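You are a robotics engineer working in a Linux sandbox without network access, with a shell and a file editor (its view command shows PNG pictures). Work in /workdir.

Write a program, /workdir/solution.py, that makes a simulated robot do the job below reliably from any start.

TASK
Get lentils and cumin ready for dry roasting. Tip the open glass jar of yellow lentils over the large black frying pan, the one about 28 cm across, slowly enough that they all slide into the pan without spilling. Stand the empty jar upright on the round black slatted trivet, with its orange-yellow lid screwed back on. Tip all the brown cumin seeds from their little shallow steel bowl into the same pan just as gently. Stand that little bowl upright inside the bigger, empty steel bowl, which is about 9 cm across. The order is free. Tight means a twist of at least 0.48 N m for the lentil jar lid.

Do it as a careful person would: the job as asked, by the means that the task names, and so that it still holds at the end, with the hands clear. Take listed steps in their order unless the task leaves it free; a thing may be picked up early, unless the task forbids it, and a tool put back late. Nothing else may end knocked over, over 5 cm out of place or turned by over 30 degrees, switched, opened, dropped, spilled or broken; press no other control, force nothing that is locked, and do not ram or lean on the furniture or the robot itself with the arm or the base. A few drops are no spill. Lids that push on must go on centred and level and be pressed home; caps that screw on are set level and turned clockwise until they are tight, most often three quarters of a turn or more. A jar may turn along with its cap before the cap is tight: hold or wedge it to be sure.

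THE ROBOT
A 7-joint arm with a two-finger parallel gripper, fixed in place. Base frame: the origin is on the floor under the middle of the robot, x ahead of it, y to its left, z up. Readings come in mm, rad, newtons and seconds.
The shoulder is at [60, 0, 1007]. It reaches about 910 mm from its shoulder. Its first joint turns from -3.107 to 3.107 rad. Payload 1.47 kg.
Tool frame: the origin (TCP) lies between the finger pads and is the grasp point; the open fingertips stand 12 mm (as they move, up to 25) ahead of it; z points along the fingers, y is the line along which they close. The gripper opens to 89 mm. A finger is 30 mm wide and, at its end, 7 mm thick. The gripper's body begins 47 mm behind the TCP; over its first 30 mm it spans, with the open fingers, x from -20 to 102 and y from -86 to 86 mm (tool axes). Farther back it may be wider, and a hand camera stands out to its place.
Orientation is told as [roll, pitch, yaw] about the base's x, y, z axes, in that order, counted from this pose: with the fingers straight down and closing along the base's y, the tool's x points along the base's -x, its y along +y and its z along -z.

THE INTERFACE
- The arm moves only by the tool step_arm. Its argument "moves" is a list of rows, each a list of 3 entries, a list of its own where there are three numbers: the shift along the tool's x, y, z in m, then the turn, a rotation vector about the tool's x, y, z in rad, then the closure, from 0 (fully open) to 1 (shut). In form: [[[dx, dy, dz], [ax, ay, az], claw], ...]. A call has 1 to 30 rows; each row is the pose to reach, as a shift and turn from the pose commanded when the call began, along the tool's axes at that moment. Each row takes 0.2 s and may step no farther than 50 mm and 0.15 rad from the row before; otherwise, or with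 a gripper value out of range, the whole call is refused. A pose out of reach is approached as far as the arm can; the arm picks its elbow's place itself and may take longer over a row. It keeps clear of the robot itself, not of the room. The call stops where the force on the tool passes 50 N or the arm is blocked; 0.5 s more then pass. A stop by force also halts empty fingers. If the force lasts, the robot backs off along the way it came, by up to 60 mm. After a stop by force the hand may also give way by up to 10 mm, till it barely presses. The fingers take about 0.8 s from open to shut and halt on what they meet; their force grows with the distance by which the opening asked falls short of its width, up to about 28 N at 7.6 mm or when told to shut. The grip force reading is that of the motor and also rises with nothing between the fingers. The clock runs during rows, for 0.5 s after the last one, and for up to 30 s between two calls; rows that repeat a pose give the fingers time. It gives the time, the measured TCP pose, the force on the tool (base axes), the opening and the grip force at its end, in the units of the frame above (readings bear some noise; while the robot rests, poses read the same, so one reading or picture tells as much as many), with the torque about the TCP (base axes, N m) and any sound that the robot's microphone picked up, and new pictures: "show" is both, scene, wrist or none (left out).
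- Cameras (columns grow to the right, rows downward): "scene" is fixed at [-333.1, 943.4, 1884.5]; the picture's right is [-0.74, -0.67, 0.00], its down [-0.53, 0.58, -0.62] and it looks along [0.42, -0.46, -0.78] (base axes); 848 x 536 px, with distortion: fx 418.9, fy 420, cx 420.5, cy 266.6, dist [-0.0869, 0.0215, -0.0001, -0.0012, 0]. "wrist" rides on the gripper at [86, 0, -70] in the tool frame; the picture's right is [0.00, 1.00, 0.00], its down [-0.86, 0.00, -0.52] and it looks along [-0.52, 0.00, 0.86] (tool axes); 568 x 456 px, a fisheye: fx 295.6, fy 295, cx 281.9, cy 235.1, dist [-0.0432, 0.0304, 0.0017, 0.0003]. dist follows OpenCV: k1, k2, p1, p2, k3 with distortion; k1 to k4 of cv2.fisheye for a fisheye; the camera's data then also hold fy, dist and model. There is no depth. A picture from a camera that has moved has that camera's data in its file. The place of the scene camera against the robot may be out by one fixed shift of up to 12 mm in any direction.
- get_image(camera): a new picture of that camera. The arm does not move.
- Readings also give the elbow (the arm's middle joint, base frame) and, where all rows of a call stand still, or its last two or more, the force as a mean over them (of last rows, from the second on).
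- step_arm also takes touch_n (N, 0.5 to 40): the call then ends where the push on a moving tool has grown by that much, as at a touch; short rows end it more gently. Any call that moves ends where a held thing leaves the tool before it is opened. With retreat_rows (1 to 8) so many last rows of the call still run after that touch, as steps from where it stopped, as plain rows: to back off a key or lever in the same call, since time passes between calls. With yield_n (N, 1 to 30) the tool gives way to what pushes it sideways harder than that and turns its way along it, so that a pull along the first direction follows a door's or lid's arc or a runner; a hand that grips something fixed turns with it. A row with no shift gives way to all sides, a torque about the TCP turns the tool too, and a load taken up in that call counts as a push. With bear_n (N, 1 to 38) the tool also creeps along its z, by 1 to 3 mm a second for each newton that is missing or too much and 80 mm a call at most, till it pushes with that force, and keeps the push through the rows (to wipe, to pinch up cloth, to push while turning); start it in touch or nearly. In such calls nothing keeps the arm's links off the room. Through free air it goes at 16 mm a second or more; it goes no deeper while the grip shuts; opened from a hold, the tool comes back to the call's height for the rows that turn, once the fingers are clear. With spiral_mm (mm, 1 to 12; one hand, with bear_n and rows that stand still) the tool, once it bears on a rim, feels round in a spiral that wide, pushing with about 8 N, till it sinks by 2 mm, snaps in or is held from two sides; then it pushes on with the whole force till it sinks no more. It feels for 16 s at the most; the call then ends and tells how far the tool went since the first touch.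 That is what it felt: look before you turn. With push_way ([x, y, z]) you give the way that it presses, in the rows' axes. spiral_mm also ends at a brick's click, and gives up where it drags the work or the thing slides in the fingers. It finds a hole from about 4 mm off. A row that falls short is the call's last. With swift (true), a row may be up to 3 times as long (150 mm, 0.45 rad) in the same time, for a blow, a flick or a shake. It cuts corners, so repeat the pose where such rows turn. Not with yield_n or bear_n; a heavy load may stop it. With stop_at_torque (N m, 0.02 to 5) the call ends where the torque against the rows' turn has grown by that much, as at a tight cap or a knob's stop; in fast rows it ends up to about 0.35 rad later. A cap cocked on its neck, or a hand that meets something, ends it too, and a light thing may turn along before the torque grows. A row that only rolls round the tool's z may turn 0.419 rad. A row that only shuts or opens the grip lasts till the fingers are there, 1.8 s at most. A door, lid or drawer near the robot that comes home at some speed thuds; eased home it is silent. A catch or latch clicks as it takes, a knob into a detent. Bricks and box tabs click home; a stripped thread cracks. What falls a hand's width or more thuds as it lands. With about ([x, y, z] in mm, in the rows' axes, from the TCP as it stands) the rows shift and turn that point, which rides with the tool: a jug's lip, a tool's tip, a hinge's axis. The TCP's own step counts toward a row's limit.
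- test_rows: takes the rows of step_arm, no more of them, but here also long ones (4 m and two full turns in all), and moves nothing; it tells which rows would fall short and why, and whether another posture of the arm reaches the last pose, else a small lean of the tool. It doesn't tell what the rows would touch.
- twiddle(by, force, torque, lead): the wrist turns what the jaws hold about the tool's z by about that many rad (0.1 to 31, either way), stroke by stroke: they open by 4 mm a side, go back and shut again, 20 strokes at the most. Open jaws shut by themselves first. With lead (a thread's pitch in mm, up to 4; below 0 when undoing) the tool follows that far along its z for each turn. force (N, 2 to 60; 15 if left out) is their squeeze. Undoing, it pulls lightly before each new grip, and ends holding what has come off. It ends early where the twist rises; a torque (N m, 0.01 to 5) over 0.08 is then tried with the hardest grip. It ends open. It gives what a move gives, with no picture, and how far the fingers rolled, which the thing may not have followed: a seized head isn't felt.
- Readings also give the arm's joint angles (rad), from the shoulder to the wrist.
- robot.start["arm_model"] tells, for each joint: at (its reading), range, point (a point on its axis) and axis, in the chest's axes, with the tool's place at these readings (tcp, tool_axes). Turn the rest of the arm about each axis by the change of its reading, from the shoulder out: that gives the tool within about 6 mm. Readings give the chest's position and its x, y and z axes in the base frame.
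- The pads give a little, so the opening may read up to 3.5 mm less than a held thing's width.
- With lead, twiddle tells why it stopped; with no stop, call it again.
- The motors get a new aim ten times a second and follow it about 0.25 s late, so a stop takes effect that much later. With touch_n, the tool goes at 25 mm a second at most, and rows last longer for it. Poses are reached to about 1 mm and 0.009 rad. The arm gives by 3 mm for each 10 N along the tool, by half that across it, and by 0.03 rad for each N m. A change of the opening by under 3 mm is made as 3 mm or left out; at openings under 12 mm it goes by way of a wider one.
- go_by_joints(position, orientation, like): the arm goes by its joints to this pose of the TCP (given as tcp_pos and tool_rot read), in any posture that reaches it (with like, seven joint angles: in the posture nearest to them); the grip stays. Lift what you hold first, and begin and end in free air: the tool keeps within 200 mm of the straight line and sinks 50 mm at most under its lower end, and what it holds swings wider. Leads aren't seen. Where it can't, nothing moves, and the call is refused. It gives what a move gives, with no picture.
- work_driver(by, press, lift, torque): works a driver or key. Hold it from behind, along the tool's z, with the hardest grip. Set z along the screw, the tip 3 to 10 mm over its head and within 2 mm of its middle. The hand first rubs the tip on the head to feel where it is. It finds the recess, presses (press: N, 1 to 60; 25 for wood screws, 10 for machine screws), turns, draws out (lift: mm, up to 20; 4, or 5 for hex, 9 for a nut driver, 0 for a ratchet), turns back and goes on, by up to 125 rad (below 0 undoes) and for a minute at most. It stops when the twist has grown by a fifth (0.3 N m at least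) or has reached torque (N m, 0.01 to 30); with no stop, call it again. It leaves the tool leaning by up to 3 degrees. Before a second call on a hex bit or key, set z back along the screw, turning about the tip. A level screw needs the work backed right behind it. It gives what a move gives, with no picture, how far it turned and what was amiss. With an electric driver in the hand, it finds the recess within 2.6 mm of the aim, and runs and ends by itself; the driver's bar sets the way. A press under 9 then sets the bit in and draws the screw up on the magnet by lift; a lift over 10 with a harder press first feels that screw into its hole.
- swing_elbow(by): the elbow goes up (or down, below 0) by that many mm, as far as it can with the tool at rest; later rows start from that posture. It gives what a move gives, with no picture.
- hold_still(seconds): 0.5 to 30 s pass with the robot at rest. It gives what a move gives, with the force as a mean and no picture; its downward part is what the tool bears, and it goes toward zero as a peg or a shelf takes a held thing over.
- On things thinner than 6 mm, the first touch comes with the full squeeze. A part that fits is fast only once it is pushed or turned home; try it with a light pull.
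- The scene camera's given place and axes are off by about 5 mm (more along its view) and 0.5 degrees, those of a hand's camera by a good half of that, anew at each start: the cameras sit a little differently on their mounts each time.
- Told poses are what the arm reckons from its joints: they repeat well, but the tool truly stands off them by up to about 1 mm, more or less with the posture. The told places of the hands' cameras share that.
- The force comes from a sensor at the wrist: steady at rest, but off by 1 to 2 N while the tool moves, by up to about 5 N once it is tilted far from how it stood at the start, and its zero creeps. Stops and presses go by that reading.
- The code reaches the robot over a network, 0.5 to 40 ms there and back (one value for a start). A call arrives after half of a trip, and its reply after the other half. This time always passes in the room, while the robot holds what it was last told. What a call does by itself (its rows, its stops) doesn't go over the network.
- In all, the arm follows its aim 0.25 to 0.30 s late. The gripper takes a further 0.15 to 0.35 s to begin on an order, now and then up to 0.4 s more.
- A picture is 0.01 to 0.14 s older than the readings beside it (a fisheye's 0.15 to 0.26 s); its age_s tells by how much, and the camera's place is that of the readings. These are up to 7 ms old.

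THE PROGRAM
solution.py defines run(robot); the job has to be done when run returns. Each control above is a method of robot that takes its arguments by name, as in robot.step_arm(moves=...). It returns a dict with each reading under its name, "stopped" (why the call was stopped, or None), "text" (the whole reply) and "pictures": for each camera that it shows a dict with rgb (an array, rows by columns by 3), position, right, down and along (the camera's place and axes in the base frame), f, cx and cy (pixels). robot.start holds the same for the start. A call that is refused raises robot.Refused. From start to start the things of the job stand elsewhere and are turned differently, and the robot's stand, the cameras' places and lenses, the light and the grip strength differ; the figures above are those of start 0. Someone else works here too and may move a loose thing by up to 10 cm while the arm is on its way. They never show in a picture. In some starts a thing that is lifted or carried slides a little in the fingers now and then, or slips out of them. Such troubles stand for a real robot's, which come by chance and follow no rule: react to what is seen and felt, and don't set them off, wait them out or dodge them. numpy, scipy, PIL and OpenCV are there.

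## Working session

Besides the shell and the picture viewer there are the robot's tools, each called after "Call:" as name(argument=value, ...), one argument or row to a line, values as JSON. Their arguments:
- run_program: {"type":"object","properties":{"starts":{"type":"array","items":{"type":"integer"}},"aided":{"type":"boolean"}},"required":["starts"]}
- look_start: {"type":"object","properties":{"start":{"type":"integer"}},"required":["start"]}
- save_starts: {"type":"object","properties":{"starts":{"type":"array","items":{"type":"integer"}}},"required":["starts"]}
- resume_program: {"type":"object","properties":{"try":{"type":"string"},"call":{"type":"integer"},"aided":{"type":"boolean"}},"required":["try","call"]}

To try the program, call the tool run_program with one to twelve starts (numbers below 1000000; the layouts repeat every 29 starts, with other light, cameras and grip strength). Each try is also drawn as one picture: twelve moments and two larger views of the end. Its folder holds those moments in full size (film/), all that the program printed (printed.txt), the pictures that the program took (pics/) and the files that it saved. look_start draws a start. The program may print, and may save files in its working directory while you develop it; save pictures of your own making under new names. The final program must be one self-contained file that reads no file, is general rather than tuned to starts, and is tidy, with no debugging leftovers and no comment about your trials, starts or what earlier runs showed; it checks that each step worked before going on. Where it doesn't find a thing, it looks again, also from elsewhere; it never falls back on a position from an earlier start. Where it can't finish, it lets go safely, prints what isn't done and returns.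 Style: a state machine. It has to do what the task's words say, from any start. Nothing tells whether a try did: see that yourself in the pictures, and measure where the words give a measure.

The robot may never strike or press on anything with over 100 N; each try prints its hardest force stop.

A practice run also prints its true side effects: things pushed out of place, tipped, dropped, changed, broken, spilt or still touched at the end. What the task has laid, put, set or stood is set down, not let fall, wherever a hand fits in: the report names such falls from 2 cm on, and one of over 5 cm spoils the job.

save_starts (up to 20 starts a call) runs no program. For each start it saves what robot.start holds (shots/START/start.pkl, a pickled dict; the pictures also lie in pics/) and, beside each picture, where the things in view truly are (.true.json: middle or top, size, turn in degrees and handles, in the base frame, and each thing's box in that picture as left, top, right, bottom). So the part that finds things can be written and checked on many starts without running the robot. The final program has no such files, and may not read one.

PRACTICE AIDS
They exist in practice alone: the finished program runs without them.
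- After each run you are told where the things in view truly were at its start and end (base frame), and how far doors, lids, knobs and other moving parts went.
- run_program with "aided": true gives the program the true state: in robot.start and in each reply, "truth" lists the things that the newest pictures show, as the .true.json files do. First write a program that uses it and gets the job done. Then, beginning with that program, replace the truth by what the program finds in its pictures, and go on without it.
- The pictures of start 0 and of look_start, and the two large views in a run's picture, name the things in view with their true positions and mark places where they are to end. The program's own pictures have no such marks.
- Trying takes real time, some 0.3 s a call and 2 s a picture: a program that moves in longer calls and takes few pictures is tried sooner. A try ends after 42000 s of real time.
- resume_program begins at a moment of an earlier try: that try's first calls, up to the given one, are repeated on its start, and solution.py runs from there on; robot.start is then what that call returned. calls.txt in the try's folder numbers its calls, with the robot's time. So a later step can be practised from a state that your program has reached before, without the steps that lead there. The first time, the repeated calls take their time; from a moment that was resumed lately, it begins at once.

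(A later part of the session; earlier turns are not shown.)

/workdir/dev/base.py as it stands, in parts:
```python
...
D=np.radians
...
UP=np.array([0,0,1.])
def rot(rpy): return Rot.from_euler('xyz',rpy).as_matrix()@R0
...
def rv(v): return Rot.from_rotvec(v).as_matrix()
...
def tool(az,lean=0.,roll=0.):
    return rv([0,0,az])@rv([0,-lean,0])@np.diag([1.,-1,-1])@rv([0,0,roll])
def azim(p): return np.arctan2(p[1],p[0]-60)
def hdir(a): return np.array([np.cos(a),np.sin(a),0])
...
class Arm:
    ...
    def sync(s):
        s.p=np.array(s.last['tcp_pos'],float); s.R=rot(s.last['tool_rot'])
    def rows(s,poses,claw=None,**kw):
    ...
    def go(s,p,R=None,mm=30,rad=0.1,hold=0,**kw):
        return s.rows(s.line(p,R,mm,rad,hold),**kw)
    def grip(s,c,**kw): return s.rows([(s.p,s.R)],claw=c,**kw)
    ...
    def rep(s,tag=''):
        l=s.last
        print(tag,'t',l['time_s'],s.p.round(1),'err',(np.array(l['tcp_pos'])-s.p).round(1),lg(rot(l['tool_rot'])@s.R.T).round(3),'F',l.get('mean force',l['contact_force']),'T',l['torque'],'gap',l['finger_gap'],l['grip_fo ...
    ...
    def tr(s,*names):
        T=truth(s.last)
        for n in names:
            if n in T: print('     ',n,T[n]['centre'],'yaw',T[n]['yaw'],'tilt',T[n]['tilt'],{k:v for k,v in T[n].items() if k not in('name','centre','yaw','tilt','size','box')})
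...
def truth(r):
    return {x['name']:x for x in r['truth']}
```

View /workdir/view/a.png

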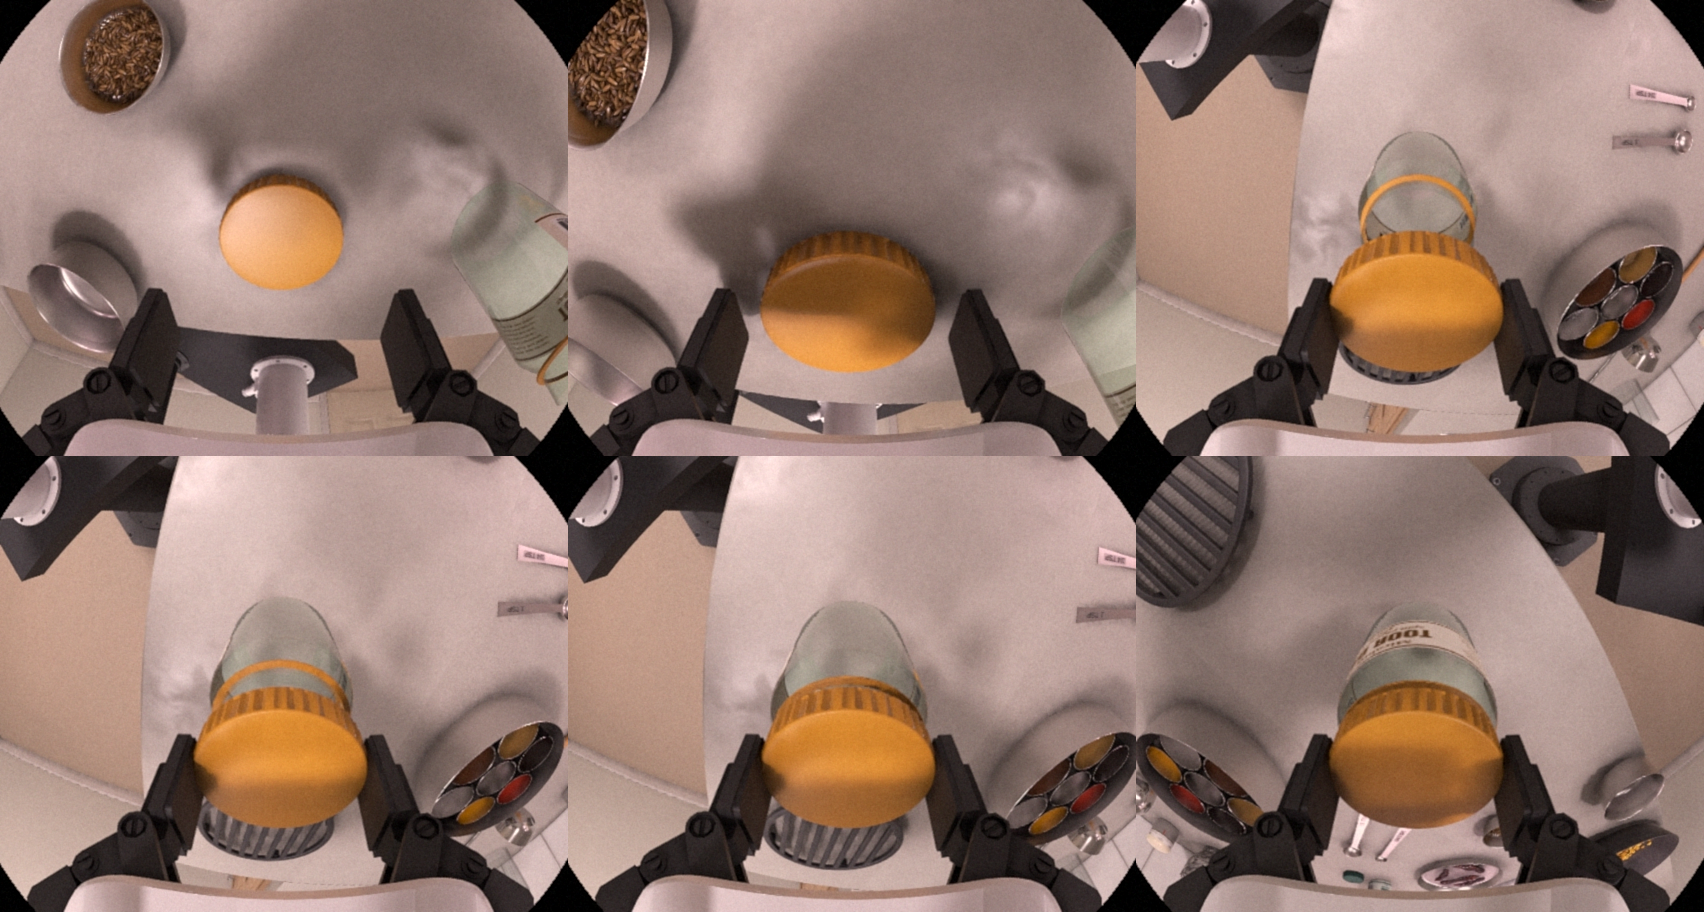

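```bash
cd /workdir; cat > dev/e4.py <<'E'
def run(robot):
    a=Arm(robot); a.claw=1.
    a.go(a.p+UP*3,hold=1); a.rep('unload')
    a.grip(0.); a.rep('open')
    az=azim(a.p)
    j=np.array(truth(a.last)['lentil jar']['centre'])
    a.go(a.p+UP*3,tool(az,0,0),rad=0.35); a.go([j[0],j[1],1048.3],tool(az,0,-D(120)),rad=0.14,hold=2); a.rep('back')
    a.grip(1.); a.rep('grip')
    a.rows([(a.p,a.R)]*8,bear_n=30); a.rep('bear'); a.sync(); a.tr('lentil jar','lentil jar lid')
    for k in range(24):
        a.go(a.p,a.R@rv([0,0,D(10)]),rad=0.04,hold=1,bear_n=30); a.rep('turn %d'%k); a.sync(); 
        T=truth(a.last); print('     jar',T['lentil jar']['centre'],T['lentil jar']['yaw'],T['lentil jar lid']['centre'],T['lentil jar lid']['yaw'], 'rel',(T['lentil jar']['yaw']-T['lentil jar lid']['yaw'])%360)
        if a.last['stopped'] or abs(a.last['torque'][2])>1.0: break
E
cat dev/base.py dev/e4.py > solution.py
```

```text
(no output)
```

Call:
resume_program(
  try="runs/005_start0",
  call=39,
  aided=true,
)

```text
start 0: the program ran to its end; ended at 160 s after 30 calls; force stops 0; side effects: lentil jar is still touched; picture: runs/006_start0/film.png
truly, at the start (base frame, mm): lentil jar middle [518.0, 304.0, 976.0], turned 55.0 degrees; frying pan middle [8.0, 699.0, 958.0], turned 135.0 degrees; trivet middle [660.0, 101.0, 924.0], turned 138.0 degrees; cumin bowl middle [337.0, 468.0, 926.0], turned -135.0 degrees; steel serving bowl middle [191.0, 390.0, 935.0], turned 42.0 degrees; lentil jar lid middle [332.0, 332.0, 922.0], turned -45.0 degrees
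truly, at the end (base frame, mm): lentil jar middle [457.0, 240.0, 977.0], turned -163.0 degrees; frying pan middle [8.0, 699.0, 958.0], turned 135.0 degrees; trivet middle [660.0, 101.0, 924.0], turned 138.0 degrees; cumin bowl middle [337.0, 468.0, 926.0], turned -135.0 degrees; steel serving bowl middle [191.0, 390.0, 935.0], turned 42.0 degrees; lentil jar lid middle [457.0, 240.0, 1034.0], turned -51.0 degrees; garam masala cup middle [649.0, 366.0, 937.0], turned -45.0 degrees; top right drawer unit pan drawer middle [552.0, 298.0, 778.0], slid to 0.0 (shut 0.0, open 475.0); salt cup middle [706.0, 336.0, 937.0], turned -45.0 degrees; ground coriander cup middle [647.0, 430.0, 937.0], turned -45.0 degrees; measuring teaspoon middle [524.0, 494.0, 917.0], turned -107.0 degrees; quarter teaspoon middle [482.0, 523.0, 916.0], turned -113.0 degrees; spare spice cup middle [703.0, 400.0, 937.0], turned -45.0 degrees; round spice box middle [703.0, 400.0, 943.0], turned -45.0 degrees; turmeric cup middle [760.0, 370.0, 937.0], turned -45.0 degrees; peppercorns cup middle [701.0, 464.0, 937.0], turned -45.0 degrees
truly, parts that move: front right knob turns from 0 (shut) to 180 (open) degrees: 0 at the start, 0 to 0 on the way, 0 at the end; front right coil turns from 0 (shut) to 100 (open) degrees: -0 at the start, -0 to -0 on the way, -0 at the end; back right knob turns from 0 (shut) to 180 (open) degrees: 0 at the start, 0 to 0 on the way, 0 at the end; top right drawer unit pan drawer slides from 0 (shut) to 475 (open) mm: 0 at the start, 0 to 0 on the way, 0 at the end
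.49, 0.23, 0.23] gap 69.9 27.8 q [0.25, -0.07, 0.29, 1.94, 0.02, 1.24, 0.5]
     jar [458.0, 241.0, 976.0] -73.0 [458.0, 241.0, 1034.0] 40.0 rel 247.0
turn 15 t 145.9 [ 457.5  240.7 1029.1] err [-0.5  1.2 -0.9] [ 0.002  0.003 -0.002] F [-2.1, -1.9, 27.3] T [0.67, -0.17, 0.15] gap 70.7 28.1 q [0.24, -0.07, 0.3, 1.94, 0.02, 1.24, 0.68]
     jar [458.0, 242.0, 977.0] -83.0 [458.0, 242.0, 1034.0] 30.0 rel 247.0
turn 16 t 147.6 [ 457.   241.9 1028.2] err [ 0.9  0.  -1.1] [ 0.005 -0.001 -0.001] F [2.0, 1.9, 26.4] T [-0.03, 0.09, 0.24] gap 71.2 27.9 q [0.24, -0.07, 0.3, 1.95, 0.02, 1.23, 0.85]
     jar [458.0, 243.0, 976.0] -93.0 [458.0, 243.0, 1034.0] 20.0 rel 247.0
turn 17 t 149.4 [ 457.9  241.9 1027.1] err [-0.1  0.  -1. ] [-0.    -0.006  0.006] F [-2.9, -2.3, 30.5] T [0.07, -0.05, 0.18] gap 72.0 28.0 q [0.23, -0.07, 0.3, 1.96, 0.02, 1.22, 1.02]
     jar [459.0, 243.0, 976.0] -103.0 [459.0, 243.0, 1034.0] 10.0 rel 247.0
turn 18 t 151.1 [ 457.8  241.9 1026.1] err [-0.2  0.6 -0.8] [-0.002 -0.004  0.002] F [-0.5, -1.1, 29.6] T [-0.19, 0.28, 0.28] gap 72.8 27.8 q [0.23, -0.07, 0.31, 1.96, 0.02, 1.22, 1.2]
     jar [459.0, 243.0, 976.0] -112.0 [459.0, 243.0, 1034.0] 0.0 rel 248.0
turn 19 t 152.9 [ 457.6  242.5 1025.3] err [ 0.5  0.3 -1.2] [ 0.001  0.001 -0.002] F [1.4, 0.4, 29.4] T [-0.06, 0.25, 0.24] gap 73.3 27.8 q [0.23, -0.07, 0.31, 1.96, 0.02, 1.22, 1.37]
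     jar [459.0, 244.0, 977.0] -123.0 [459.0, 244.0, 1034.0] -10.0 rel 247.0
turn 20 t 154.6 [ 458.1  242.8 1024.1] err [ 0.3 -0.4 -1.1] [-0.003  0.007 -0.002] F [0.5, -0.6, 28.4] T [0.13, -0.07, 0.19] gap 74.1 28.2 q [0.22, -0.06, 0.32, 1.95, 0.02, 1.22, 1.55]
     jar [459.0, 243.0, 976.0] -133.0 [459.0, 243.0, 1034.0] -20.0 rel 247.0
turn 21 t 156.4 [ 458.4  242.4 1023. ] err [ 0.2 -2.3 -0.4] [-0.001  0.007 -0.003] F [2.0, -3.7, 28.5] T [-0.03, 0.39, 0.21] gap 74.1 27.4 q [0.22, -0.06, 0.32, 1.95, 0.02, 1.23, 1.72]
     jar [459.0, 241.0, 977.0] -143.0 [459.0, 241.0, 1034.0] -31.0 rel 248.0
turn 22 t 158.1 [ 458.6  240.1 1022.6] err [-0.7 -0.2 -0.4] [-0.002  0.008 -0.001] F [-4.5, -4.4, 33.1] T [-0.3, 0.67, 0.32] gap 74.4 27.8 q [0.21, -0.06, 0.32, 1.95, 0.02, 1.24, 1.89]
     jar [458.0, 240.0, 976.0] -153.0 [458.0, 240.0, 1034.0] -41.0 rel 248.0
turn 23 t 159.9 [ 457.9  239.9 1022.2] err [-1.3 -0.7  0. ] [-0.004  0.004 -0.001] F [-6.4, -5.4, 32.5] T [-0.16, 0.92, 0.37] gap 74.4 27.7 q [0.21, -0.06, 0.32, 1.94, 0.02, 1.24, 2.07]
     jar [457.0, 240.0, 977.0] -163.0 [457.0, 240.0, 1034.0] -51.0 rel 248.0
```

```bash
cd /workdir; head -36 runs/006_start0/printed.txt | sed 's/ q \[.*//' | cut -c1-200
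```

```text
unload t 106.4 [ 452.3  240.3 1050.7] err [-0.8  0.  -2.9] [-0.     0.    -0.001] F [2.9, 0.2, 8.1] T [0.05, -0.12, 0.02] gap 68.4 27.0
open t 108.2 [ 452.3  240.3 1050.7] err [-0.7 -0.1 -2.9] [-0.     0.    -0.001] F [0.08, -0.06, -0.06] T [0.04, -0.03, 0.01] gap 88.9 0.1
   resync None [-3.   0.  -8.7]
back t 114.0 [ 454.   240.  1048.3] err [-0.1 -0.9  0.6] [ 0.     0.    -0.005] F [-0.29, -0.43, -0.24] T [0.07, -0.05, 0.0] gap 88.9 0.2
grip t 115.7 [ 454.   240.  1048.3] err [ 0.2 -0.7  0.4] [ 0.     0.    -0.005] F [-0.18, 0.02, -0.23] T [-0.02, -0.06, 0.02] gap 67.6 27.3
bear t 117.8 [ 454.   240.  1048.3] err [ 1.2 -0.3 -0.3] [ 0.    -0.018 -0.01 ] F [-6.98, -4.32, 23.19] T [-0.3, 0.1, -0.08] gap 67.6 28.0
      lentil jar [454.0, 240.0, 977.0] yaw 32.0 tilt 1 {'foot_top_z': [915.0, 1039.0]}
      lentil jar lid [455.0, 240.0, 1035.0] yaw 175.0 tilt 0 {'foot_top_z': [1027.0, 1043.0]}
turn 0 t 119.6 [ 455.2  239.7 1048. ] err [-1.   0.1 -1.4] [0.004 0.002 0.011] F [-7.9, -4.1, 29.4] T [-0.29, 0.26, 0.06] gap 67.6 27.6
     jar [454.0, 241.0, 976.0] 30.0 [454.0, 241.0, 1034.0] 166.0 rel 224.0
turn 1 t 121.3 [ 454.2  239.8 1046.6] err [ 0.3  0.  -0.7] [-0.002  0.007  0.003] F [-8.4, -4.9, 29.4] T [-0.13, 0.23, 0.08] gap 67.1 27.4
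     jar [454.0, 241.0, 977.0] 29.0 [454.0, 241.0, 1034.0] 157.0 rel 232.0
turn 2 t 123.1 [ 454.5  239.8 1045.9] err [-0.1  0.  -1.3] [ 0.004  0.002 -0.002] F [-8.4, -4.6, 29.1] T [-0.18, 0.23, 0.15] gap 67.1 27.6
     jar [454.0, 241.0, 977.0] 29.0 [454.0, 241.0, 1034.0] 147.0 rel 242.0
turn 3 t 124.8 [ 454.4  239.8 1044.6] err [ 0.9  2.3 -1.4] [ 0.004 -0.009  0.009] F [-4.6, -1.5, 28.1] T [-0.01, 0.22, 0.26] gap 67.6 27.2
     jar [455.0, 244.0, 976.0] 22.0 [455.0, 244.0, 1034.0] 138.0 rel 244.0
turn 4 t 126.6 [ 455.3  242.1 1043.2] err [ 1.3  0.2 -1.6] [ 0.001 -0.005  0.   ] F [-2.2, -1.3, 29.2] T [0.01, 0.17, 0.37] gap 67.6 27.2
     jar [456.0, 244.0, 976.0] 16.0 [456.0, 244.0, 1034.0] 129.0 rel 247.0
turn 5 t 128.3 [ 456.6  242.3 1041.6] err [ 0.2 -0.2 -2.6] [ 0.003 -0.001 -0.003] F [-2.1, -1.3, 29.0] T [0.11, 0.18, 0.4] gap 67.6 27.0
     jar [457.0, 244.0, 976.0] 7.0 [457.0, 244.0, 1034.0] 119.0 rel 248.0
turn 6 t 130.1 [ 456.8  242.1 1039. ] err [ 0.6 -0.1 -1.9] [-0.001  0.006  0.004] F [-2.4, -1.3, 29.6] T [0.1, 0.24, 0.42] gap 67.6 27.0
     jar [458.0, 244.0, 976.0] -3.0 [458.0, 244.0, 1034.0] 110.0 rel 247.0
turn 7 t 131.9 [ 457.4  242.  1037.1] err [-0.8 -1.2 -0.8] [-0.001  0.002  0.002] F [-3.6, -3.4, 30.2] T [0.03, 0.37, 0.41] gap 67.6 27.4
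     jar [457.0, 242.0, 976.0] -12.0 [457.0, 242.0, 1034.0] 100.0 rel 248.0
turn 8 t 133.6 [ 456.6  240.8 1036.3] err [-0.6  0.6 -0.8] [ 0.006 -0.001 -0.004] F [-4.4, -1.9, 29.4] T [0.17, 0.34, 0.33] gap 67.6 28.1
     jar [457.0, 243.0, 976.0] -22.0 [457.0, 243.0, 1034.0] 90.0 rel 248.0
turn 9 t 135.4 [ 456.   241.4 1035.5] err [ 0.2  1.2 -0.8] [-0.003 -0.004 -0.003] F [-3.4, -1.1, 29.0] T [0.05, 0.06, 0.18] gap 67.6 27.9
     jar [457.0, 244.0, 976.0] -32.0 [457.0, 244.0, 1034.0] 81.0 rel 247.0
turn 10 t 137.1 [ 456.2  242.6 1034.7] err [ 1.6  0.4 -0.9] [ 0.004 -0.011  0.001] F [0.9, 1.7, 29.1] T [0.04, 0.03, 0.32] gap 68.1 27.9
     jar [459.0, 244.0, 976.0] -40.0 [459.0, 244.0, 1034.0] 72.0 rel 248.0
turn 11 t 138.9 [ 457.8  243.  1033.8] err [ 0.  -0.6 -2.4] [-0.005 -0.    -0.002] F [0.8, -0.4, 28.0] T [0.01, -0.08, 0.2] gap 68.9 28.0
     jar [459.0, 243.0, 976.0] -46.0 [459.0, 243.0, 1034.0] 66.0 rel 248.0
turn 12 t 140.6 [ 457.8  242.4 1031.4] err [ 1.6 -1.2 -0.9] [-0.011  0.005 -0.006] F [0.8, -1.5, 30.1] T [-0.36, 0.04, 0.36] gap 68.9 27.6
     jar [460.0, 242.0, 976.0] -54.0 [460.0, 242.0, 1034.0] 59.0 rel 247.0
turn 13 t 142.4 [ 459.4  241.2 1030.5] err [-1.1 -0.9 -0.8] [0.003 0.004 0.001] F [-1.0, -4.6, 30.9] T [0.05, 0.22, 0.4] gap 69.7 28.1
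     jar [459.0, 241.0, 976.0] -63.0 [459.0, 241.0, 1034.0] 50.0 rel 247.0
```

```bash
cd /workdir; cat > dev/e5.py <<'E'
def st(a,tag):
    l=a.last;T=truth(l)
    print(tag,np.round(l['tcp_pos'],1),'F',l.get('mean force',l['contact_force']),'T',l['torque'],'gap',l['finger_gap'],'jar',T['lentil jar']['centre'],T['lentil jar']['yaw'],T['lentil jar']['tilt'],'rel',(T['lentil jar']['yaw']-T['lentil jar lid']['yaw'])%360)
def run(robot):
    a=Arm(robot); a.claw=0.
    a.grip(0.); a.sync()
    a.go(a.p+UP*60)
    az=azim(a.p)
    j=np.array(truth(a.last)['lentil jar lid']['centre'])
    a.go([j[0],j[1],1075],tool(az,0,-D(60)),rad=0.14,hold=2,claw=1-50/89); st(a,'above')
    a.go([j[0],j[1],1050],mm=2,touch_n=4,show='wrist'); st(a,'touch')
    for n in (20,30,38):
        a.rows([(a.p,a.R)]*8,bear_n=n); a.sync(); st(a,'bear %d'%n)
    for k in range(8):
        a.go(a.p,a.R@rv([0,0,D(4)]),rad=0.02,hold=1,bear_n=38); a.sync(); st(a,'turn')
    a.rows([(a.p,a.R)]*3); st(a,'hold')
    for k in range(2):
        a.go(a.p-UP*1,hold=2); st(a,'deeper')
    for k in range(6):
        a.go(a.p,a.R@rv([0,0,D(4)]),rad=0.02,hold=2); st(a,'turn')
E
cat dev/base.py dev/e5.py > solution.py; sed -i "s/>8:/>20:/" solution.py dev/base.py
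```

```text
(no output)
```

Call:
resume_program(
  try="runs/006_start0",
  call=53,
  aided=true,
)

```text
start 0: the program ran to its end; ended at 174 s after 24 calls; force stops 0; side effects: lentil jar/cap is still touched; picture: runs/007_start0/film.png
truly, at the start (base frame, mm): lentil jar middle [518.0, 304.0, 976.0], turned 55.0 degrees; frying pan middle [8.0, 699.0, 958.0], turned 135.0 degrees; trivet middle [660.0, 101.0, 924.0], turned 138.0 degrees; cumin bowl middle [337.0, 468.0, 926.0], turned -135.0 degrees; steel serving bowl middle [191.0, 390.0, 935.0], turned 42.0 degrees; lentil jar lid middle [332.0, 332.0, 922.0], turned -45.0 degrees
truly, at the end (base frame, mm): lentil jar middle [469.0, 236.0, 977.0], turned -65.0 degrees; frying pan middle [8.0, 699.0, 958.0], turned 135.0 degrees; trivet middle [660.0, 101.0, 924.0], turned 138.0 degrees; cumin bowl middle [337.0, 468.0, 926.0], turned -135.0 degrees; steel serving bowl middle [191.0, 390.0, 935.0], turned 42.0 degrees; lentil jar lid middle [469.0, 236.0, 1034.0], turned 45.0 degrees; garam masala cup middle [649.0, 366.0, 937.0], turned -45.0 degrees; salt cup middle [706.0, 336.0, 937.0], turned -45.0 degrees; ground coriander cup middle [647.0, 430.0, 937.0], turned -45.0 degrees; top right drawer unit pan drawer middle [552.0, 298.0, 778.0], slid to 0.0 (shut 0.0, open 475.0); measuring teaspoon middle [524.0, 494.0, 917.0], turned -107.0 degrees; spare spice cup middle [703.0, 400.0, 937.0], turned -45.0 degrees; round spice box middle [703.0, 400.0, 943.0], turned -45.0 degrees; quarter teaspoon middle [482.0, 523.0, 916.0], turned -113.0 degrees; turmeric cup middle [760.0, 370.0, 937.0], turned -45.0 degrees; peppercorns cup middle [701.0, 464.0, 937.0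], turned -45.0 degrees
truly, parts that move: top right drawer unit pan drawer slides from 0 (shut) to 475 (open) mm: 0 at the start, 0 to 0 on the way, 0 at the end
  243.8 1065.1] F [-4.46, -3.03, 17.25] T [-0.14, 0.37, 0.05] gap 43.2 jar [458.0, 243.0, 977.0] -12.0 0 rel 248.0
bear 30 [ 457.6  243.6 1060.8] F [-7.34, -4.66, 27.79] T [-0.17, 0.45, 0.02] gap 58.0 jar [458.0, 243.0, 977.0] -12.0 0 rel 248.0
bear 38 [ 458.   243.7 1062.1] F [-10.36, -5.31, 36.57] T [-0.2, 0.72, 0.02] gap 54.1 jar [458.0, 243.0, 977.0] -12.0 0 rel 248.0
turn [ 457.7  245.4 1062.1] F [-9.5, -4.1, 37.4] T [-0.18, 0.57, 0.23] gap 54.1 jar [458.0, 244.0, 976.0] -16.0 0 rel 248.0
turn [ 458.4  246.5 1061.9] F [-7.9, -2.0, 37.4] T [-0.19, 0.47, 0.25] gap 54.1 jar [459.0, 246.0, 976.0] -19.0 0 rel 248.0
turn [ 459.2  247.7 1061.9] F [-5.8, 1.9, 37.7] T [-0.2, 0.25, 0.27] gap 54.3 jar [460.0, 247.0, 976.0] -23.0 0 rel 248.0
turn [ 460.3  248.4 1062.1] F [-2.8, 2.0, 36.8] T [-0.16, 0.0, 0.32] gap 54.1 jar [462.0, 247.0, 976.0] -27.0 0 rel 248.0
turn [ 461.7  248.2 1061.9] F [-1.0, 3.2, 37.6] T [-0.18, -0.07, 0.31] gap 54.1 jar [464.0, 247.0, 977.0] -31.0 0 rel 248.0
turn [ 462.4  248.  1062. ] F [2.0, 3.5, 37.1] T [-0.42, -0.24, 0.29] gap 54.1 jar [465.0, 246.0, 977.0] -35.0 0 rel 248.0
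turn [ 464.   247.2 1062. ] F [2.7, 2.0, 38.1] T [-0.43, -0.33, 0.34] gap 54.1 jar [466.0, 245.0, 977.0] -39.0 0 rel 248.0
turn [ 464.8  246.5 1062.2] F [3.5, 1.7, 38.4] T [-0.61, -0.39, 0.27] gap 52.8 jar [467.0, 244.0, 977.0] -42.0 0 rel 249.0
hold [ 464.8  246.5 1062.2] F [3.62, 1.71, 38.35] T [-0.6, -0.36, 0.23] gap 52.8 jar [467.0, 244.0, 977.0] -42.0 0 rel 249.0
deeper [ 464.9  246.5 1062.1] F [3.32, 1.59, 39.32] T [-0.63, -0.35, 0.2] gap 53.3 jar [467.0, 244.0, 977.0] -43.0 0 rel 248.0
deeper [ 464.9  246.5 1062. ] F [2.93, 1.47, 40.65] T [-0.61, -0.36, 0.17] gap 53.3 jar [467.0, 244.0, 977.0] -43.0 0 rel 248.0
turn [ 465.6  245.8 1062.1] F [5.41, -0.18, 40.59] T [-0.72, -0.42, 0.4] gap 53.3 jar [468.0, 244.0, 977.0] -45.0 0 rel 250.0
turn [ 466.6  244.8 1062.3] F [7.59, -0.34, 40.68] T [-0.84, -0.44, 0.27] gap 52.8 jar [469.0, 242.0, 977.0] -50.0 0 rel 249.0
turn [ 467.5  243.4 1062.6] F [8.46, -1.85, 40.32] T [-0.9, -0.45, 0.33] gap 52.0 jar [470.0, 241.0, 977.0] -54.0 0 rel 249.0
turn [ 467.5  241.8 1062.5] F [9.34, -4.08, 40.53] T [-0.97, -0.41, 0.26] gap 52.5 jar [470.0, 239.0, 977.0] -58.0 0 rel 249.0
turn [ 467.8  240.6 1062.5] F [9.01, -5.86, 40.72] T [-1.13, -0.38, 0.38] gap 52.5 jar [470.0, 237.0, 977.0] -62.0 0 rel 249.0
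turn [ 467.5  239.8 1062.3] F [7.91, -7.89, 41.48] T [-1.16, -0.32, 0.39] gap 52.5 jar [469.0, 236.0, 977.0] -65.0 0 rel 250.0
```

```bash
cd /workdir; cat >> dev/base.py <<'E'
def st(a,tag):
    l=a.last;T=truth(l)
    print(tag,np.round(l['tcp_pos'],1),'F',l.get('mean force',l['contact_force']),'T',l['torque'],'gap',l['finger_gap'],'jar',T['lentil jar']['centre'],T['lentil jar']['yaw'],T['lentil jar']['tilt'],'rel',(T['lentil jar']['yaw']-T['lentil jar lid']['yaw'])%360, T['trivet']['yaw'] if 'trivet' in T else '')
E
cat > dev/e6.py <<'E'
def run(robot):
    a=Arm(robot); a.claw=1.
    st(a,'start')
    p0=a.p.copy()
    for k in range(4):
        a.rows([(a.p,a.R)]*3,bear_n=38); a.sync(); st(a,'bear38')
    a.grip(0.); a.sync()
    j=np.array(truth(a.last)['lentil jar lid']['centre'])
    a.go([j[0],j[1],1048],hold=2); a.grip(1.)
    a.go(a.p+UP*50,hold=1); st(a,'lift')
    t=np.array([660,101,0]); az=azim(t)
    a.go([660,101,1090],tool(az,0,-D(60)),hold=2); st(a,'over')
    a.go([660,101,1060],mm=2,touch_n=5); st(a,'touch')
    a.grip(0.); a.sync()
    j=np.array(truth(a.last)['lentil jar lid']['centre'])
    a.go([j[0],j[1],1066],hold=2); a.grip(1.); st(a,'regrip')
    a.rows([(a.p,a.R)]*8,bear_n=25); a.sync(); st(a,'bear')
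    for k in range(12):
        a.go(a.p,a.R@rv([0,0,D(6)]),rad=0.04,hold=1,bear_n=25); a.sync(); st(a,'turn')
        if a.last['torque'][2]>0.7: break
E
cat dev/base.py dev/e6.py > solution.py
```

```text
(no output)
```

Call:
resume_program(
  try="runs/006_start0",
  call=44,
  aided=true,
)

```text
start 0: the program ran to its end; ended at 157 s after 26 calls; force stops 0; side effects: lentil jar/cap is still touched; picture: runs/008_start0/film.png
truly, at the start (base frame, mm): lentil jar middle [518.0, 304.0, 976.0], turned 55.0 degrees; frying pan middle [8.0, 699.0, 958.0], turned 135.0 degrees; trivet middle [660.0, 101.0, 924.0], turned 138.0 degrees; cumin bowl middle [337.0, 468.0, 926.0], turned -135.0 degrees; steel serving bowl middle [191.0, 390.0, 935.0], turned 42.0 degrees; lentil jar lid middle [332.0, 332.0, 922.0], turned -45.0 degrees
truly, at the end (base frame, mm): lentil jar middle [662.0, 97.0, 994.0], turned -95.0 degrees; frying pan middle [8.0, 699.0, 958.0], turned 135.0 degrees; trivet middle [660.0, 101.0, 924.0], turned 138.0 degrees; cumin bowl middle [337.0, 468.0, 926.0], turned -135.0 degrees; steel serving bowl middle [191.0, 390.0, 935.0], turned 42.0 degrees; lentil jar lid middle [662.0, 97.0, 1052.0], turned 24.0 degrees; salt cup middle [706.0, 336.0, 937.0], turned -45.0 degrees; garam masala cup middle [649.0, 366.0, 937.0], turned -45.0 degrees; turmeric cup middle [760.0, 370.0, 937.0], turned -45.0 degrees; spare spice cup middle [703.0, 400.0, 937.0], turned -45.0 degrees; round spice box middle [703.0, 400.0, 943.0], turned -45.0 degrees; ground coriander cup middle [647.0, 430.0, 937.0], turned -45.0 degrees; top right drawer unit pan drawer middle [552.0, 298.0, 778.0], slid to 0.0 (shut 0.0, open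 475.0); chilli powder cup middle [758.0, 434.0, 937.0], turned -45.0 degrees; peppercorns cup middle [701.0, 464.0, 937.0], turned -45.0 degrees; ladle middle [976.0, 368.0, 959.0], turned 139.0 degrees
truly, parts that move: top right drawer unit pan drawer slides from 0 (shut) to 475 (open) mm: 0 at the start, 0 to 0 on the way, 0 at the end

bear38 [ 455.5  238.5 1036.7] F [-7.06, -6.77, 30.64] T [-0.39, 0.34, -0.03] gap 67.1 jar [454.0, 240.0, 976.0] 32.0 0 rel 215.0 138.0
bear38 [ 455.5  238.5 1036.5] F [-8.4, -7.17, 35.72] T [-0.55, 0.43, -0.06] gap 67.1 jar [454.0, 240.0, 976.0] 32.0 0 rel 215.0 138.0
   resync None [ -2.3   0.4 -24.8]
lift [ 451.4  240.5 1072.9] F [-0.6, -0.3, -3.1] T [0.05, -0.07, 0.01] gap 67.1 jar [454.0, 240.0, 1013.0] 32.0 0 rel 215.0 138.0
over [ 659.9  101.  1089.4] F [-0.37, -0.19, -2.93] T [0.02, -0.07, 0.01] gap 67.1 jar [659.0, 99.0, 1029.0] -50.0 0 rel 215.0 138.0
touch [ 660.2  101.2 1060. ] F [-1.0, -0.4, -3.2] T [0.05, -0.13, 0.0] gap 67.1 jar [660.0, 99.0, 999.0] -50.0 0 rel 215.0 138.0
regrip [ 660.    96.8 1065.8] F [-0.17, -0.45, -0.04] T [0.07, -0.05, 0.02] gap 67.1 jar [660.0, 97.0, 994.0] -49.0 0 rel 215.0 138.0
bear [ 659.8   96.7 1065.5] F [-1.67, -0.9, 18.88] T [0.15, 0.42, 0.06] gap 67.1 jar [660.0, 97.0, 994.0] -49.0 0 rel 215.0 138.0
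turn [ 659.9   96.7 1065.3] F [-3.8, -1.5, 24.8] T [0.14, 0.24, 0.09] gap 67.1 jar [660.0, 97.0, 994.0] -49.0 0 rel 221.0 138.0
turn [ 659.9   96.7 1065.3] F [-4.0, -0.9, 24.9] T [0.09, 0.19, 0.09] gap 67.1 jar [660.0, 97.0, 994.0] -49.0 0 rel 227.0 138.0
turn [ 659.7   96.8 1065.5] F [-3.9, -0.9, 25.4] T [0.05, 0.22, 0.08] gap 67.1 jar [660.0, 97.0, 994.0] -49.0 0 rel 233.0 138.0
turn [ 659.7   96.8 1065.5] F [-4.4, -0.8, 25.5] T [0.06, 0.21, 0.13] gap 67.1 jar [660.0, 97.0, 994.0] -49.0 0 rel 239.0 138.0
turn [ 660.8   96.8 1065.3] F [-1.4, -0.6, 24.4] T [0.02, -0.07, 0.19] gap 67.1 jar [661.0, 97.0, 994.0] -53.0 0 rel 241.0 138.0
turn [ 661.2   97.3 1065.4] F [0.4, -0.1, 24.9] T [0.03, -0.09, 0.19] gap 67.1 jar [662.0, 97.0, 994.0] -59.0 0 rel 241.0 138.0
turn [ 661.1   97.  1065.3] F [0.4, -0.6, 25.2] T [0.04, -0.05, 0.18] gap 67.1 jar [662.0, 97.0, 994.0] -65.0 0 rel 241.0 138.0
turn [ 661.4   97.2 1065.3] F [-1.1, -0.4, 25.3] T [0.01, -0.11, 0.17] gap 67.1 jar [662.0, 97.0, 994.0] -71.0 0 rel 241.0 138.0
turn [ 661.8   96.2 1065.2] F [0.6, -1.7, 25.6] T [-0.03, 0.08, 0.21] gap 67.1 jar [662.0, 97.0, 994.0] -77.0 0 rel 241.0 138.0
turn [ 661.9   96.5 1065.1] F [0.4, -0.1, 25.1] T [0.02, -0.04, 0.17] gap 67.1 jar [662.0, 97.0, 994.0] -83.0 0 rel 241.0 138.0
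turn [ 661.7   96.2 1064.9] F [-1.0, -0.8, 23.7] T [-0.16, -0.24, 0.16] gap 67.1 jar [662.0, 97.0, 994.0] -89.0 0 rel 241.0 138.0
turn [ 661.8   96.2 1064.8] F [1.4, -0.4, 24.8] T [0.0, -0.09, 0.16] gap 67.1 jar [662.0, 97.0, 994.0] -95.0 0 rel 241.0 138.0
```

```bash
cd /workdir; head -6 runs/007_start0/printed.txt | cut -c1-220;  head -4 runs/008_start0/printed.txt | cut -c1-220; cat runs/006_start0/calls.txt | sed -n '39,48p' | tr '\n' ';'
cat > dev/e7.py <<'E'
def run(robot):
    a=Arm(robot); a.claw=1.
    a.rep('s')
    a.go(a.p-UP*4,mm=1,hold=2); a.rep('press')
    p0=a.p.copy(); d=a.R[:,1]
    for k in range(5):
        a.go(a.p+d*4,mm=2); a.rep('drag'); a.tr('lentil jar')
    a.rows([(a.p,a.R)]*3,bear_n=5,push_way=list(a.R.T@-UP)); print(a.last['text'][:900])
E
cat dev/base.py dev/e7.py > solution.py
```

```text
   resync None [ -2.5  -1.  -21.4]
above [ 458.2  243.2 1074.6] F [-0.36, -0.55, -0.26] T [0.09, -0.04, 0.02] gap 49.7 jar [458.0, 243.0, 976.0] -12.0 0 rel 248.0
   >> ["stopped in row 8: the force on the tool changed by as much as was asked; the commanded pose now lies on the row's line, as far along as the tool got"]
   resync stopped in row 8: the force on the tool changed by as much as was asked; the commanded pose now lies on the row's line, as far along as the tool got [ 0.5  0.1 14.3]
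touch [ 458.5  243.1 1064.3] F [-0.4, -0.4, 0.8] T [0.04, -0.04, 0.0] gap 49.7 jar [458.0, 243.0, 976.0] -12.0 0 rel 248.0
bear 20 [ 457.5  243.8 1065.1] F [-4.46, -3.03, 17.25] T [-0.14, 0.37, 0.05] gap 43.2 jar [458.0, 243.0, 977.0] -12.0 0 rel 248.0
start [ 454.2  239.1 1048.7] F [-0.18, 0.02, -0.23] T [-0.02, -0.06, 0.02] gap 67.6 jar [453.0, 240.0, 977.0] 32.0 0 rel 217.0 138.0
bear38 [ 454.5  239.4 1048.5] F [-5.76, -2.92, 16.65] T [-0.4, 0.2, -0.05] gap 67.6 jar [454.0, 240.0, 977.0] 32.0 0 rel 217.0 138.0
bear38 [ 455.2  238.9 1043.1] F [-8.25, -6.58, 29.89] T [-0.24, 0.24, -0.03] gap 67.1 jar [454.0, 240.0, 977.0] 32.0 0 rel 215.0 138.0
bear38 [ 455.5  238.5 1036.7] F [-7.06, -6.77, 30.64] T [-0.39, 0.34, -0.03] gap 67.1 jar [454.0, 240.0, 976.0] 32.0 0 rel 215.0 138.0
39 105.4 s step_arm;40 106.4 s step_arm;41 108.2 s step_arm;42 110.0 s step_arm;43 114.0 s step_arm;44 115.7 s step_arm;45 117.8 s step_arm;46 119.6 s step_arm;47 121.3 s step_arm;48 123.1 s step_arm;
```

Call:
resume_program(
  try="runs/006_start0",
  call=19,
  aided=true,
)

```text
start 0: the program ran to its end; ended at 66 s after 7 calls; force stops 0; side effects: lentil jar is still touched; picture: runs/009_start0/film.png
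truly, at the start (base frame, mm): lentil jar middle [518.0, 304.0, 976.0], turned 55.0 degrees; frying pan middle [8.0, 699.0, 958.0], turned 135.0 degrees; trivet middle [660.0, 101.0, 924.0], turned 138.0 degrees; cumin bowl middle [337.0, 468.0, 926.0], turned -135.0 degrees; steel serving bowl middle [191.0, 390.0, 935.0], turned 42.0 degrees; lentil jar lid middle [332.0, 332.0, 922.0], turned -45.0 degrees
truly, at the end (base frame, mm): lentil jar middle [459.0, 225.0, 977.0], turned 53.0 degrees; frying pan middle [8.0, 699.0, 958.0], turned 135.0 degrees; trivet middle [660.0, 101.0, 924.0], turned 138.0 degrees; cumin bowl middle [337.0, 468.0, 926.0], turned -135.0 degrees; steel serving bowl middle [191.0, 390.0, 935.0], turned 42.0 degrees; lentil jar lid middle [332.0, 332.0, 922.0], turned -45.0 degrees; top right drawer unit pan drawer middle [552.0, 298.0, 778.0], slid to 0.0 (shut 0.0, open 475.0); garam masala cup middle [649.0, 366.0, 937.0], turned -45.0 degrees; salt cup middle [706.0, 336.0, 937.0], turned -45.0 degrees; ground coriander cup middle [647.0, 430.0, 937.0], turned -45.0 degrees; measuring teaspoon middle [524.0, 494.0, 917.0], turned -107.0 degrees; spare spice cup middle [703.0, 400.0, 937.0], turned -45.0 degrees; round spice box middle [703.0, 400.0, 943.0], turned -45.0 degrees; quarter teaspoon middle [482.0, 523.0, 916.0], turned -113.0 degrees; turmeric cup middle [760.0, 370.0, 937.0], turned -45.0 degrees; peppercorns cup middle [701.0, 464.0, 937.0], turned -45.0 degrees
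truly, parts that move: front right knob turns from 0 (shut) to 180 (open) degrees: 0 at the start, 0 to 0 on the way, 0 at the end; front right coil turns from 0 (shut) to 100 (open) degrees: -0 at the start, -0 to -0 on the way, -0 at the end; back right knob turns from 0 (shut) to 180 (open) degrees: 0 at the start, 0 to 0 on the way, 0 at the end; top right drawer unit pan drawer slides from 0 (shut) to 475 (open) mm: 0 at the start, 0 to 0 on the way, 0 at the end
s t 57.5 [449.  239.7 987. ] err [0. 0. 0.] [0. 0. 0.] F [-0.5, 0.4, -2.5] T [0.06, -0.16, -0.09] gap 76.4 27.4 q [0.7, -0.05, -0.13, 2.94, 0.02, -1.0, -0.01]
press t 59.2 [449.  239.7 983. ] err [0.1 0.  3.9] [ 0.004 -0.011 -0.002] F [-1.8, -0.79, 5.14] T [0.07, -0.03, -0.02] gap 76.4 27.9 q [0.7, -0.03, -0.13, 2.94, 0.02, -1.03, -0.01]
drag t 60.4 [451.1 236.3 983. ] err [-1.1  2.4  3.9] [ 0.006 -0.009  0.005] F [-4.7, 2.6, 6.6] T [0.11, -0.21, -0.1] gap 76.4 27.4 q [0.68, -0.04, -0.14, 2.94, -0.0, -1.03, -0.0]
      lentil jar [450.0, 239.0, 977.0] yaw 52.0 tilt 0 {'foot_top_z': [915.0, 1038.0]}
drag t 61.5 [453.2 232.9 983. ] err [-0.7  2.4  4. ] [ 0.007 -0.009  0.01 ] F [-4.2, 2.9, 6.1] T [0.15, -0.2, -0.06] gap 76.4 27.1 q [0.67, -0.03, -0.15, 2.93, -0.04, -1.03, 0.01]
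      lentil jar [453.0, 235.0, 977.0] yaw 53.0 tilt 0 {'foot_top_z': [915.0, 1038.0]}
drag t 62.7 [455.2 229.4 983. ] err [-1.   2.7  4. ] [ 0.006 -0.01   0.01 ] F [-3.2, 3.0, 5.5] T [0.18, -0.27, -0.02] gap 76.4 27.3 q [0.66, -0.03, -0.16, 2.93, -0.06, -1.03, 0.01]
      lentil jar [455.0, 232.0, 977.0] yaw 53.0 tilt 0 {'foot_top_z': [915.0, 1038.0]}
drag t 63.8 [457.3 226.  983. ] err [-0.   1.1  4. ] [ 0.006 -0.013  0.006] F [-3.3, 2.4, 5.8] T [0.17, -0.32, -0.06] gap 76.4 27.1 q [0.64, -0.03, -0.18, 2.93, -0.1, -1.04, 0.02]
      lentil jar [458.0, 227.0, 977.0] yaw 52.0 tilt 0 {'foot_top_z': [915.0, 1038.0]}
drag t 65.0 [459.4 222.6 983. ] err [-0.5  2.1  4.2] [ 0.007 -0.012  0.009] F [-3.9, 2.1, 5.6] T [0.2, -0.24, 0.02] gap 76.4 27.6 q [0.64, -0.03, -0.19, 2.93, -0.12, -1.04, 0.02]
      lentil jar [459.0, 225.0, 977.0] yaw 52.0 tilt 0 {'foot_top_z': [915.0, 1038.0]}
time_s: 66.1
tcp_pos: [459.1, 224.6, 987.3]
tool_rot: [-0.007, 1.272, -2.592]
contact_force: [-2.3, 2.0, 2.6]
mean force: [-2.28, 2.02, 3.27]
torque: [0.2, -0.28, -0.01]
finger_gap: 76.4
grip_force: 27.3
joint angles: [0.634, -0.03, -0.187, 2.932, -0.12, -1.033, 0.026]
elbow: [100.0, 17.0, 1301.0]
joints allow a turn about the tool's z of: [2.967, -2.967]
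chest position: [-0.1, 0.1, 1007.0]
chest axes: [[1.0, 0.0, 0.0001], [0.0, 1.0, 0.0], [-0.0001, 0.0, 1.0]]
```

```bash
cd /workdir; cat > dev/e8.py <<'E'
def rel(a,dp=(0,0,0),dw=(0,0,0),n=2,hold=2,**kw):
    R=rot(a.last['tool_rot'])
    mv=[[(R.T@np.array(dp)/1000*min(k,n)/n).tolist(),(R.T@np.array(dw)*min(k,n)/n).tolist(),a.claw] for k in range(1,n+hold+1)]
    a.last=a.r.step_arm(moves=mv,**kw)
    if a.last['stopped']: print('  STOP',a.last['stopped'])
def F(a): return np.array(a.last.get('mean force',a.last['contact_force']))
def run(robot):
    a=Arm(robot); a.claw=1.
    rel(a,(0,0,8)); a.claw=0; rel(a); rel(a,(0,0,35)); a.sync(); st(a,'free')
    az=azim(a.p)
    j=np.array(truth(a.last)['lentil jar lid']['centre'])
    a.go([j[0],j[1],1072],tool(az,0,-D(GR)),rad=0.14,hold=3,claw=1-GAP/89); st(a,'above')
    f0=F(a); t0=np.array(a.last['torque'])
    a.go([j[0],j[1],1050],mm=2,touch_n=4); st(a,'touch')
    for n in (12,24,36,43,44,44):
        f=F(a)-f0; t=np.array(a.last['torque'])-t0
        rel(a,(f[0]*.2,f[1]*.2,-(n-f[2])*.3),(t[0]*.02,t[1]*.02,0)); st(a,'press %d'%n)
    for k in range(8):
        f=F(a)-f0; t=np.array(a.last['torque'])-t0
        rel(a,(f[0]*.1,f[1]*.1,-(44-f[2])*.3),(0,0,-D(5)),hold=0); st(a,'turn')
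GAP=50;GR=20
E
cat dev/base.py dev/e8.py > solution.py
```

```text
(no output)
```

Call:
resume_program(
  try="runs/006_start0",
  call=48,
  aided=true,
)

```text
start 0: the program ran to its end; ended at 155 s after 19 calls; force stops 0; side effects: lentil jar/cap is still touched; picture: runs/010_start0/film.png
truly, at the start (base frame, mm): lentil jar middle [518.0, 304.0, 976.0], turned 55.0 degrees; frying pan middle [8.0, 699.0, 958.0], turned 135.0 degrees; trivet middle [660.0, 101.0, 924.0], turned 138.0 degrees; cumin bowl middle [337.0, 468.0, 926.0], turned -135.0 degrees; steel serving bowl middle [191.0, 390.0, 935.0], turned 42.0 degrees; lentil jar lid middle [332.0, 332.0, 922.0], turned -45.0 degrees
truly, at the end (base frame, mm): lentil jar middle [454.0, 240.0, 976.0], turned 21.0 degrees; frying pan middle [8.0, 699.0, 958.0], turned 135.0 degrees; trivet middle [660.0, 101.0, 924.0], turned 138.0 degrees; cumin bowl middle [337.0, 468.0, 926.0], turned -135.0 degrees; steel serving bowl middle [191.0, 390.0, 935.0], turned 42.0 degrees; lentil jar lid middle [454.0, 240.0, 1034.0], turned 129.0 degrees; garam masala cup middle [649.0, 366.0, 937.0], turned -45.0 degrees; top right drawer unit pan drawer middle [552.0, 298.0, 778.0], slid to 0.0 (shut 0.0, open 475.0); salt cup middle [706.0, 336.0, 937.0], turned -45.0 degrees; ground coriander cup middle [647.0, 430.0, 937.0], turned -45.0 degrees; measuring teaspoon middle [524.0, 494.0, 917.0], turned -107.0 degrees; quarter teaspoon middle [482.0, 523.0, 916.0], turned -113.0 degrees; spare spice cup middle [703.0, 400.0, 937.0], turned -45.0 degrees; round spice box middle [703.0, 400.0, 943.0], turned -45.0 degrees; turmeric cup middle [760.0, 370.0, 937.0], turned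 -45.0 degrees; peppercorns cup middle [701.0, 464.0, 937.0], turned -45.0 degrees
truly, parts that move: top right drawer unit pan drawer slides from 0 (shut) to 475 (open) mm: 0 at the start, 0 to 0 on the way, 0 at the end
4, -0.04, 0.01] gap 88.4 jar [454.0, 241.0, 976.0] 28.0 0 rel 241.0 138.0
above [ 454.   240.8 1072. ] F [-0.28, -0.49, -0.15] T [0.08, -0.05, 0.01] gap 49.7 jar [454.0, 241.0, 976.0] 28.0 0 rel 241.0 138.0
   >> ["stopped in row 7: the force on the tool changed by as much as was asked; the commanded pose now lies on the row's line, as far along as the tool got"]
   resync stopped in row 7: the force on the tool changed by as much as was asked; the commanded pose now lies on the row's line, as far along as the tool got [ 0.3 -0.4 14.5]
touch [ 454.3  240.6 1064.5] F [-0.3, -0.2, 0.9] T [0.0, -0.06, 0.02] gap 49.7 jar [454.0, 241.0, 976.0] 28.0 0 rel 241.0 138.0
press 12 [ 454.3  240.6 1064.3] F [-0.9, -0.75, 4.75] T [-0.02, -0.01, 0.02] gap 49.7 jar [454.0, 241.0, 976.0] 28.0 0 rel 241.0 138.0
press 24 [ 453.8  240.9 1064. ] F [-1.3, -1.89, 12.98] T [-0.02, -0.02, 0.02] gap 50.7 jar [454.0, 241.0, 976.0] 28.0 0 rel 241.0 138.0
press 36 [ 453.2  242.3 1064.9] F [-4.0, -2.11, 21.14] T [0.07, 0.25, 0.04] gap 43.7 jar [454.0, 241.0, 976.0] 28.0 0 rel 241.0 138.0
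press 43 [ 453.2  242.2 1058.5] F [-4.91, -1.54, 29.63] T [0.02, 0.1, -0.14] gap 64.0 jar [454.0, 241.0, 976.0] 28.0 0 rel 241.0 138.0
press 44 [ 453.5  242.1 1062.9] F [-4.97, -1.49, 37.19] T [0.04, 0.15, -0.05] gap 51.2 jar [454.0, 241.0, 976.0] 28.0 0 rel 241.0 138.0
press 44 [ 452.7  243.  1061.1] F [-3.74, 0.02, 36.17] T [-0.03, 0.28, 0.14] gap 54.9 jar [454.0, 241.0, 976.0] 28.0 0 rel 241.0 138.0
turn [ 452.8  242.9 1060.3] F [-4.0, -0.8, 38.2] T [-0.09, 0.31, 0.31] gap 56.4 jar [454.0, 241.0, 976.0] 28.0 0 rel 246.0 138.0
turn [ 452.9  242.8 1061.2] F [-1.8, -0.3, 40.7] T [-0.21, 0.26, 0.48] gap 54.1 jar [454.0, 241.0, 976.0] 28.0 0 rel 250.0 138.0
turn [ 453.2  243.  1060.5] F [-2.1, -1.9, 41.9] T [-0.1, 0.2, 0.49] gap 54.9 jar [454.0, 241.0, 976.0] 25.0 0 rel 251.0 138.0
turn [ 454.   242.1 1059.1] F [1.7, -0.5, 40.0] T [-0.12, 0.14, 0.37] gap 55.9 jar [454.0, 241.0, 976.0] 25.0 0 rel 252.0 138.0
turn [ 454.5  240.6 1054. ] F [5.2, -1.7, 29.5] T [0.08, 0.08, -0.01] gap 56.7 jar [454.0, 241.0, 977.0] 25.0 0 rel 252.0 138.0
turn [ 451.7  240.5 1031.5] F [2.0, 0.8, 9.1] T [0.05, 0.02, 0.02] gap 68.9 jar [454.0, 240.0, 977.0] 24.0 1 rel 252.0 138.0
turn [ 451.8  240.1 1021.1] F [2.3, 0.1, 9.0] T [0.11, 0.06, 0.06] gap 72.8 jar [454.0, 240.0, 977.0] 23.0 0 rel 252.0 138.0
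turn [ 452.3  240.2 1019. ] F [-1.7, -3.4, 22.0] T [0.15, 0.05, 0.18] gap 74.1 jar [454.0, 240.0, 976.0] 21.0 0 rel 252.0 138.0
```

```bash
cd /workdir; cat >> dev/base.py <<'E'
def rel(a,dp=(0,0,0),dw=(0,0,0),n=2,hold=2,**kw):
    R=rot(a.last['tool_rot'])
    mv=[[(R.T@np.array(dp)/1000*min(k,n)/n).tolist(),(R.T@np.array(dw)*min(k,n)/n).tolist(),float(a.claw)] for k in range(1,n+hold+1)]
    a.last=a.r.step_arm(moves=mv,**kw)
    if a.last['stopped']: print('  STOP',a.last['stopped'][:150])
def F(a): return np.array(a.last.get('mean force',a.last['contact_force']))
def s2(a,tag):
    l=a.last;T=truth(l)
    print(tag,np.round(l['tcp_pos'],1),'F',F(a).round(1),'T',l['torque'],'gap',l['finger_gap'],l['grip_force'],'jar',T['lentil jar']['yaw'],'rel',(T['lentil jar']['yaw']-T['lentil jar lid']['yaw'])%360)
E
cat > dev/e9.py <<'E'
def run(robot):
    a=Arm(robot); a.claw=1.
    rel(a,(0,0,8)); a.claw=0; rel(a); rel(a,(0,0,35)); a.sync()
    az=azim(a.p)
    for gap,mode in ((44,'quick'),(44,'rebase'),(34,'quick'),(52,'rebase')):
        j=np.array(truth(a.last)['lentil jar lid']['centre'])
        a.go([j[0],j[1],1074],tool(az,0,0),rad=0.14,hold=3,claw=1-gap/89); s2(a,'== %s %d'%(mode,gap))
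        rel(a,(0,0,-16),n=8,hold=0,touch_n=4)
        if mode=='quick':
            rel(a,-hdir(az)*1+(0,0,-13),n=3,hold=0,show='wrist'); s2(a,'p')
            for k in range(3): rel(a,n=1,hold=1); s2(a,'h')
        else:
            for k in range(6):
                a.claw=1-(a.last['finger_gap']+0.3)/89
                rel(a,(0,0,-2.3),n=1,hold=1); s2(a,'p')
        rel(a,(0,0,25),show='wrist'); a.sync()
E
cat dev/base.py dev/e9.py > solution.py
```

```text
(no output)
```

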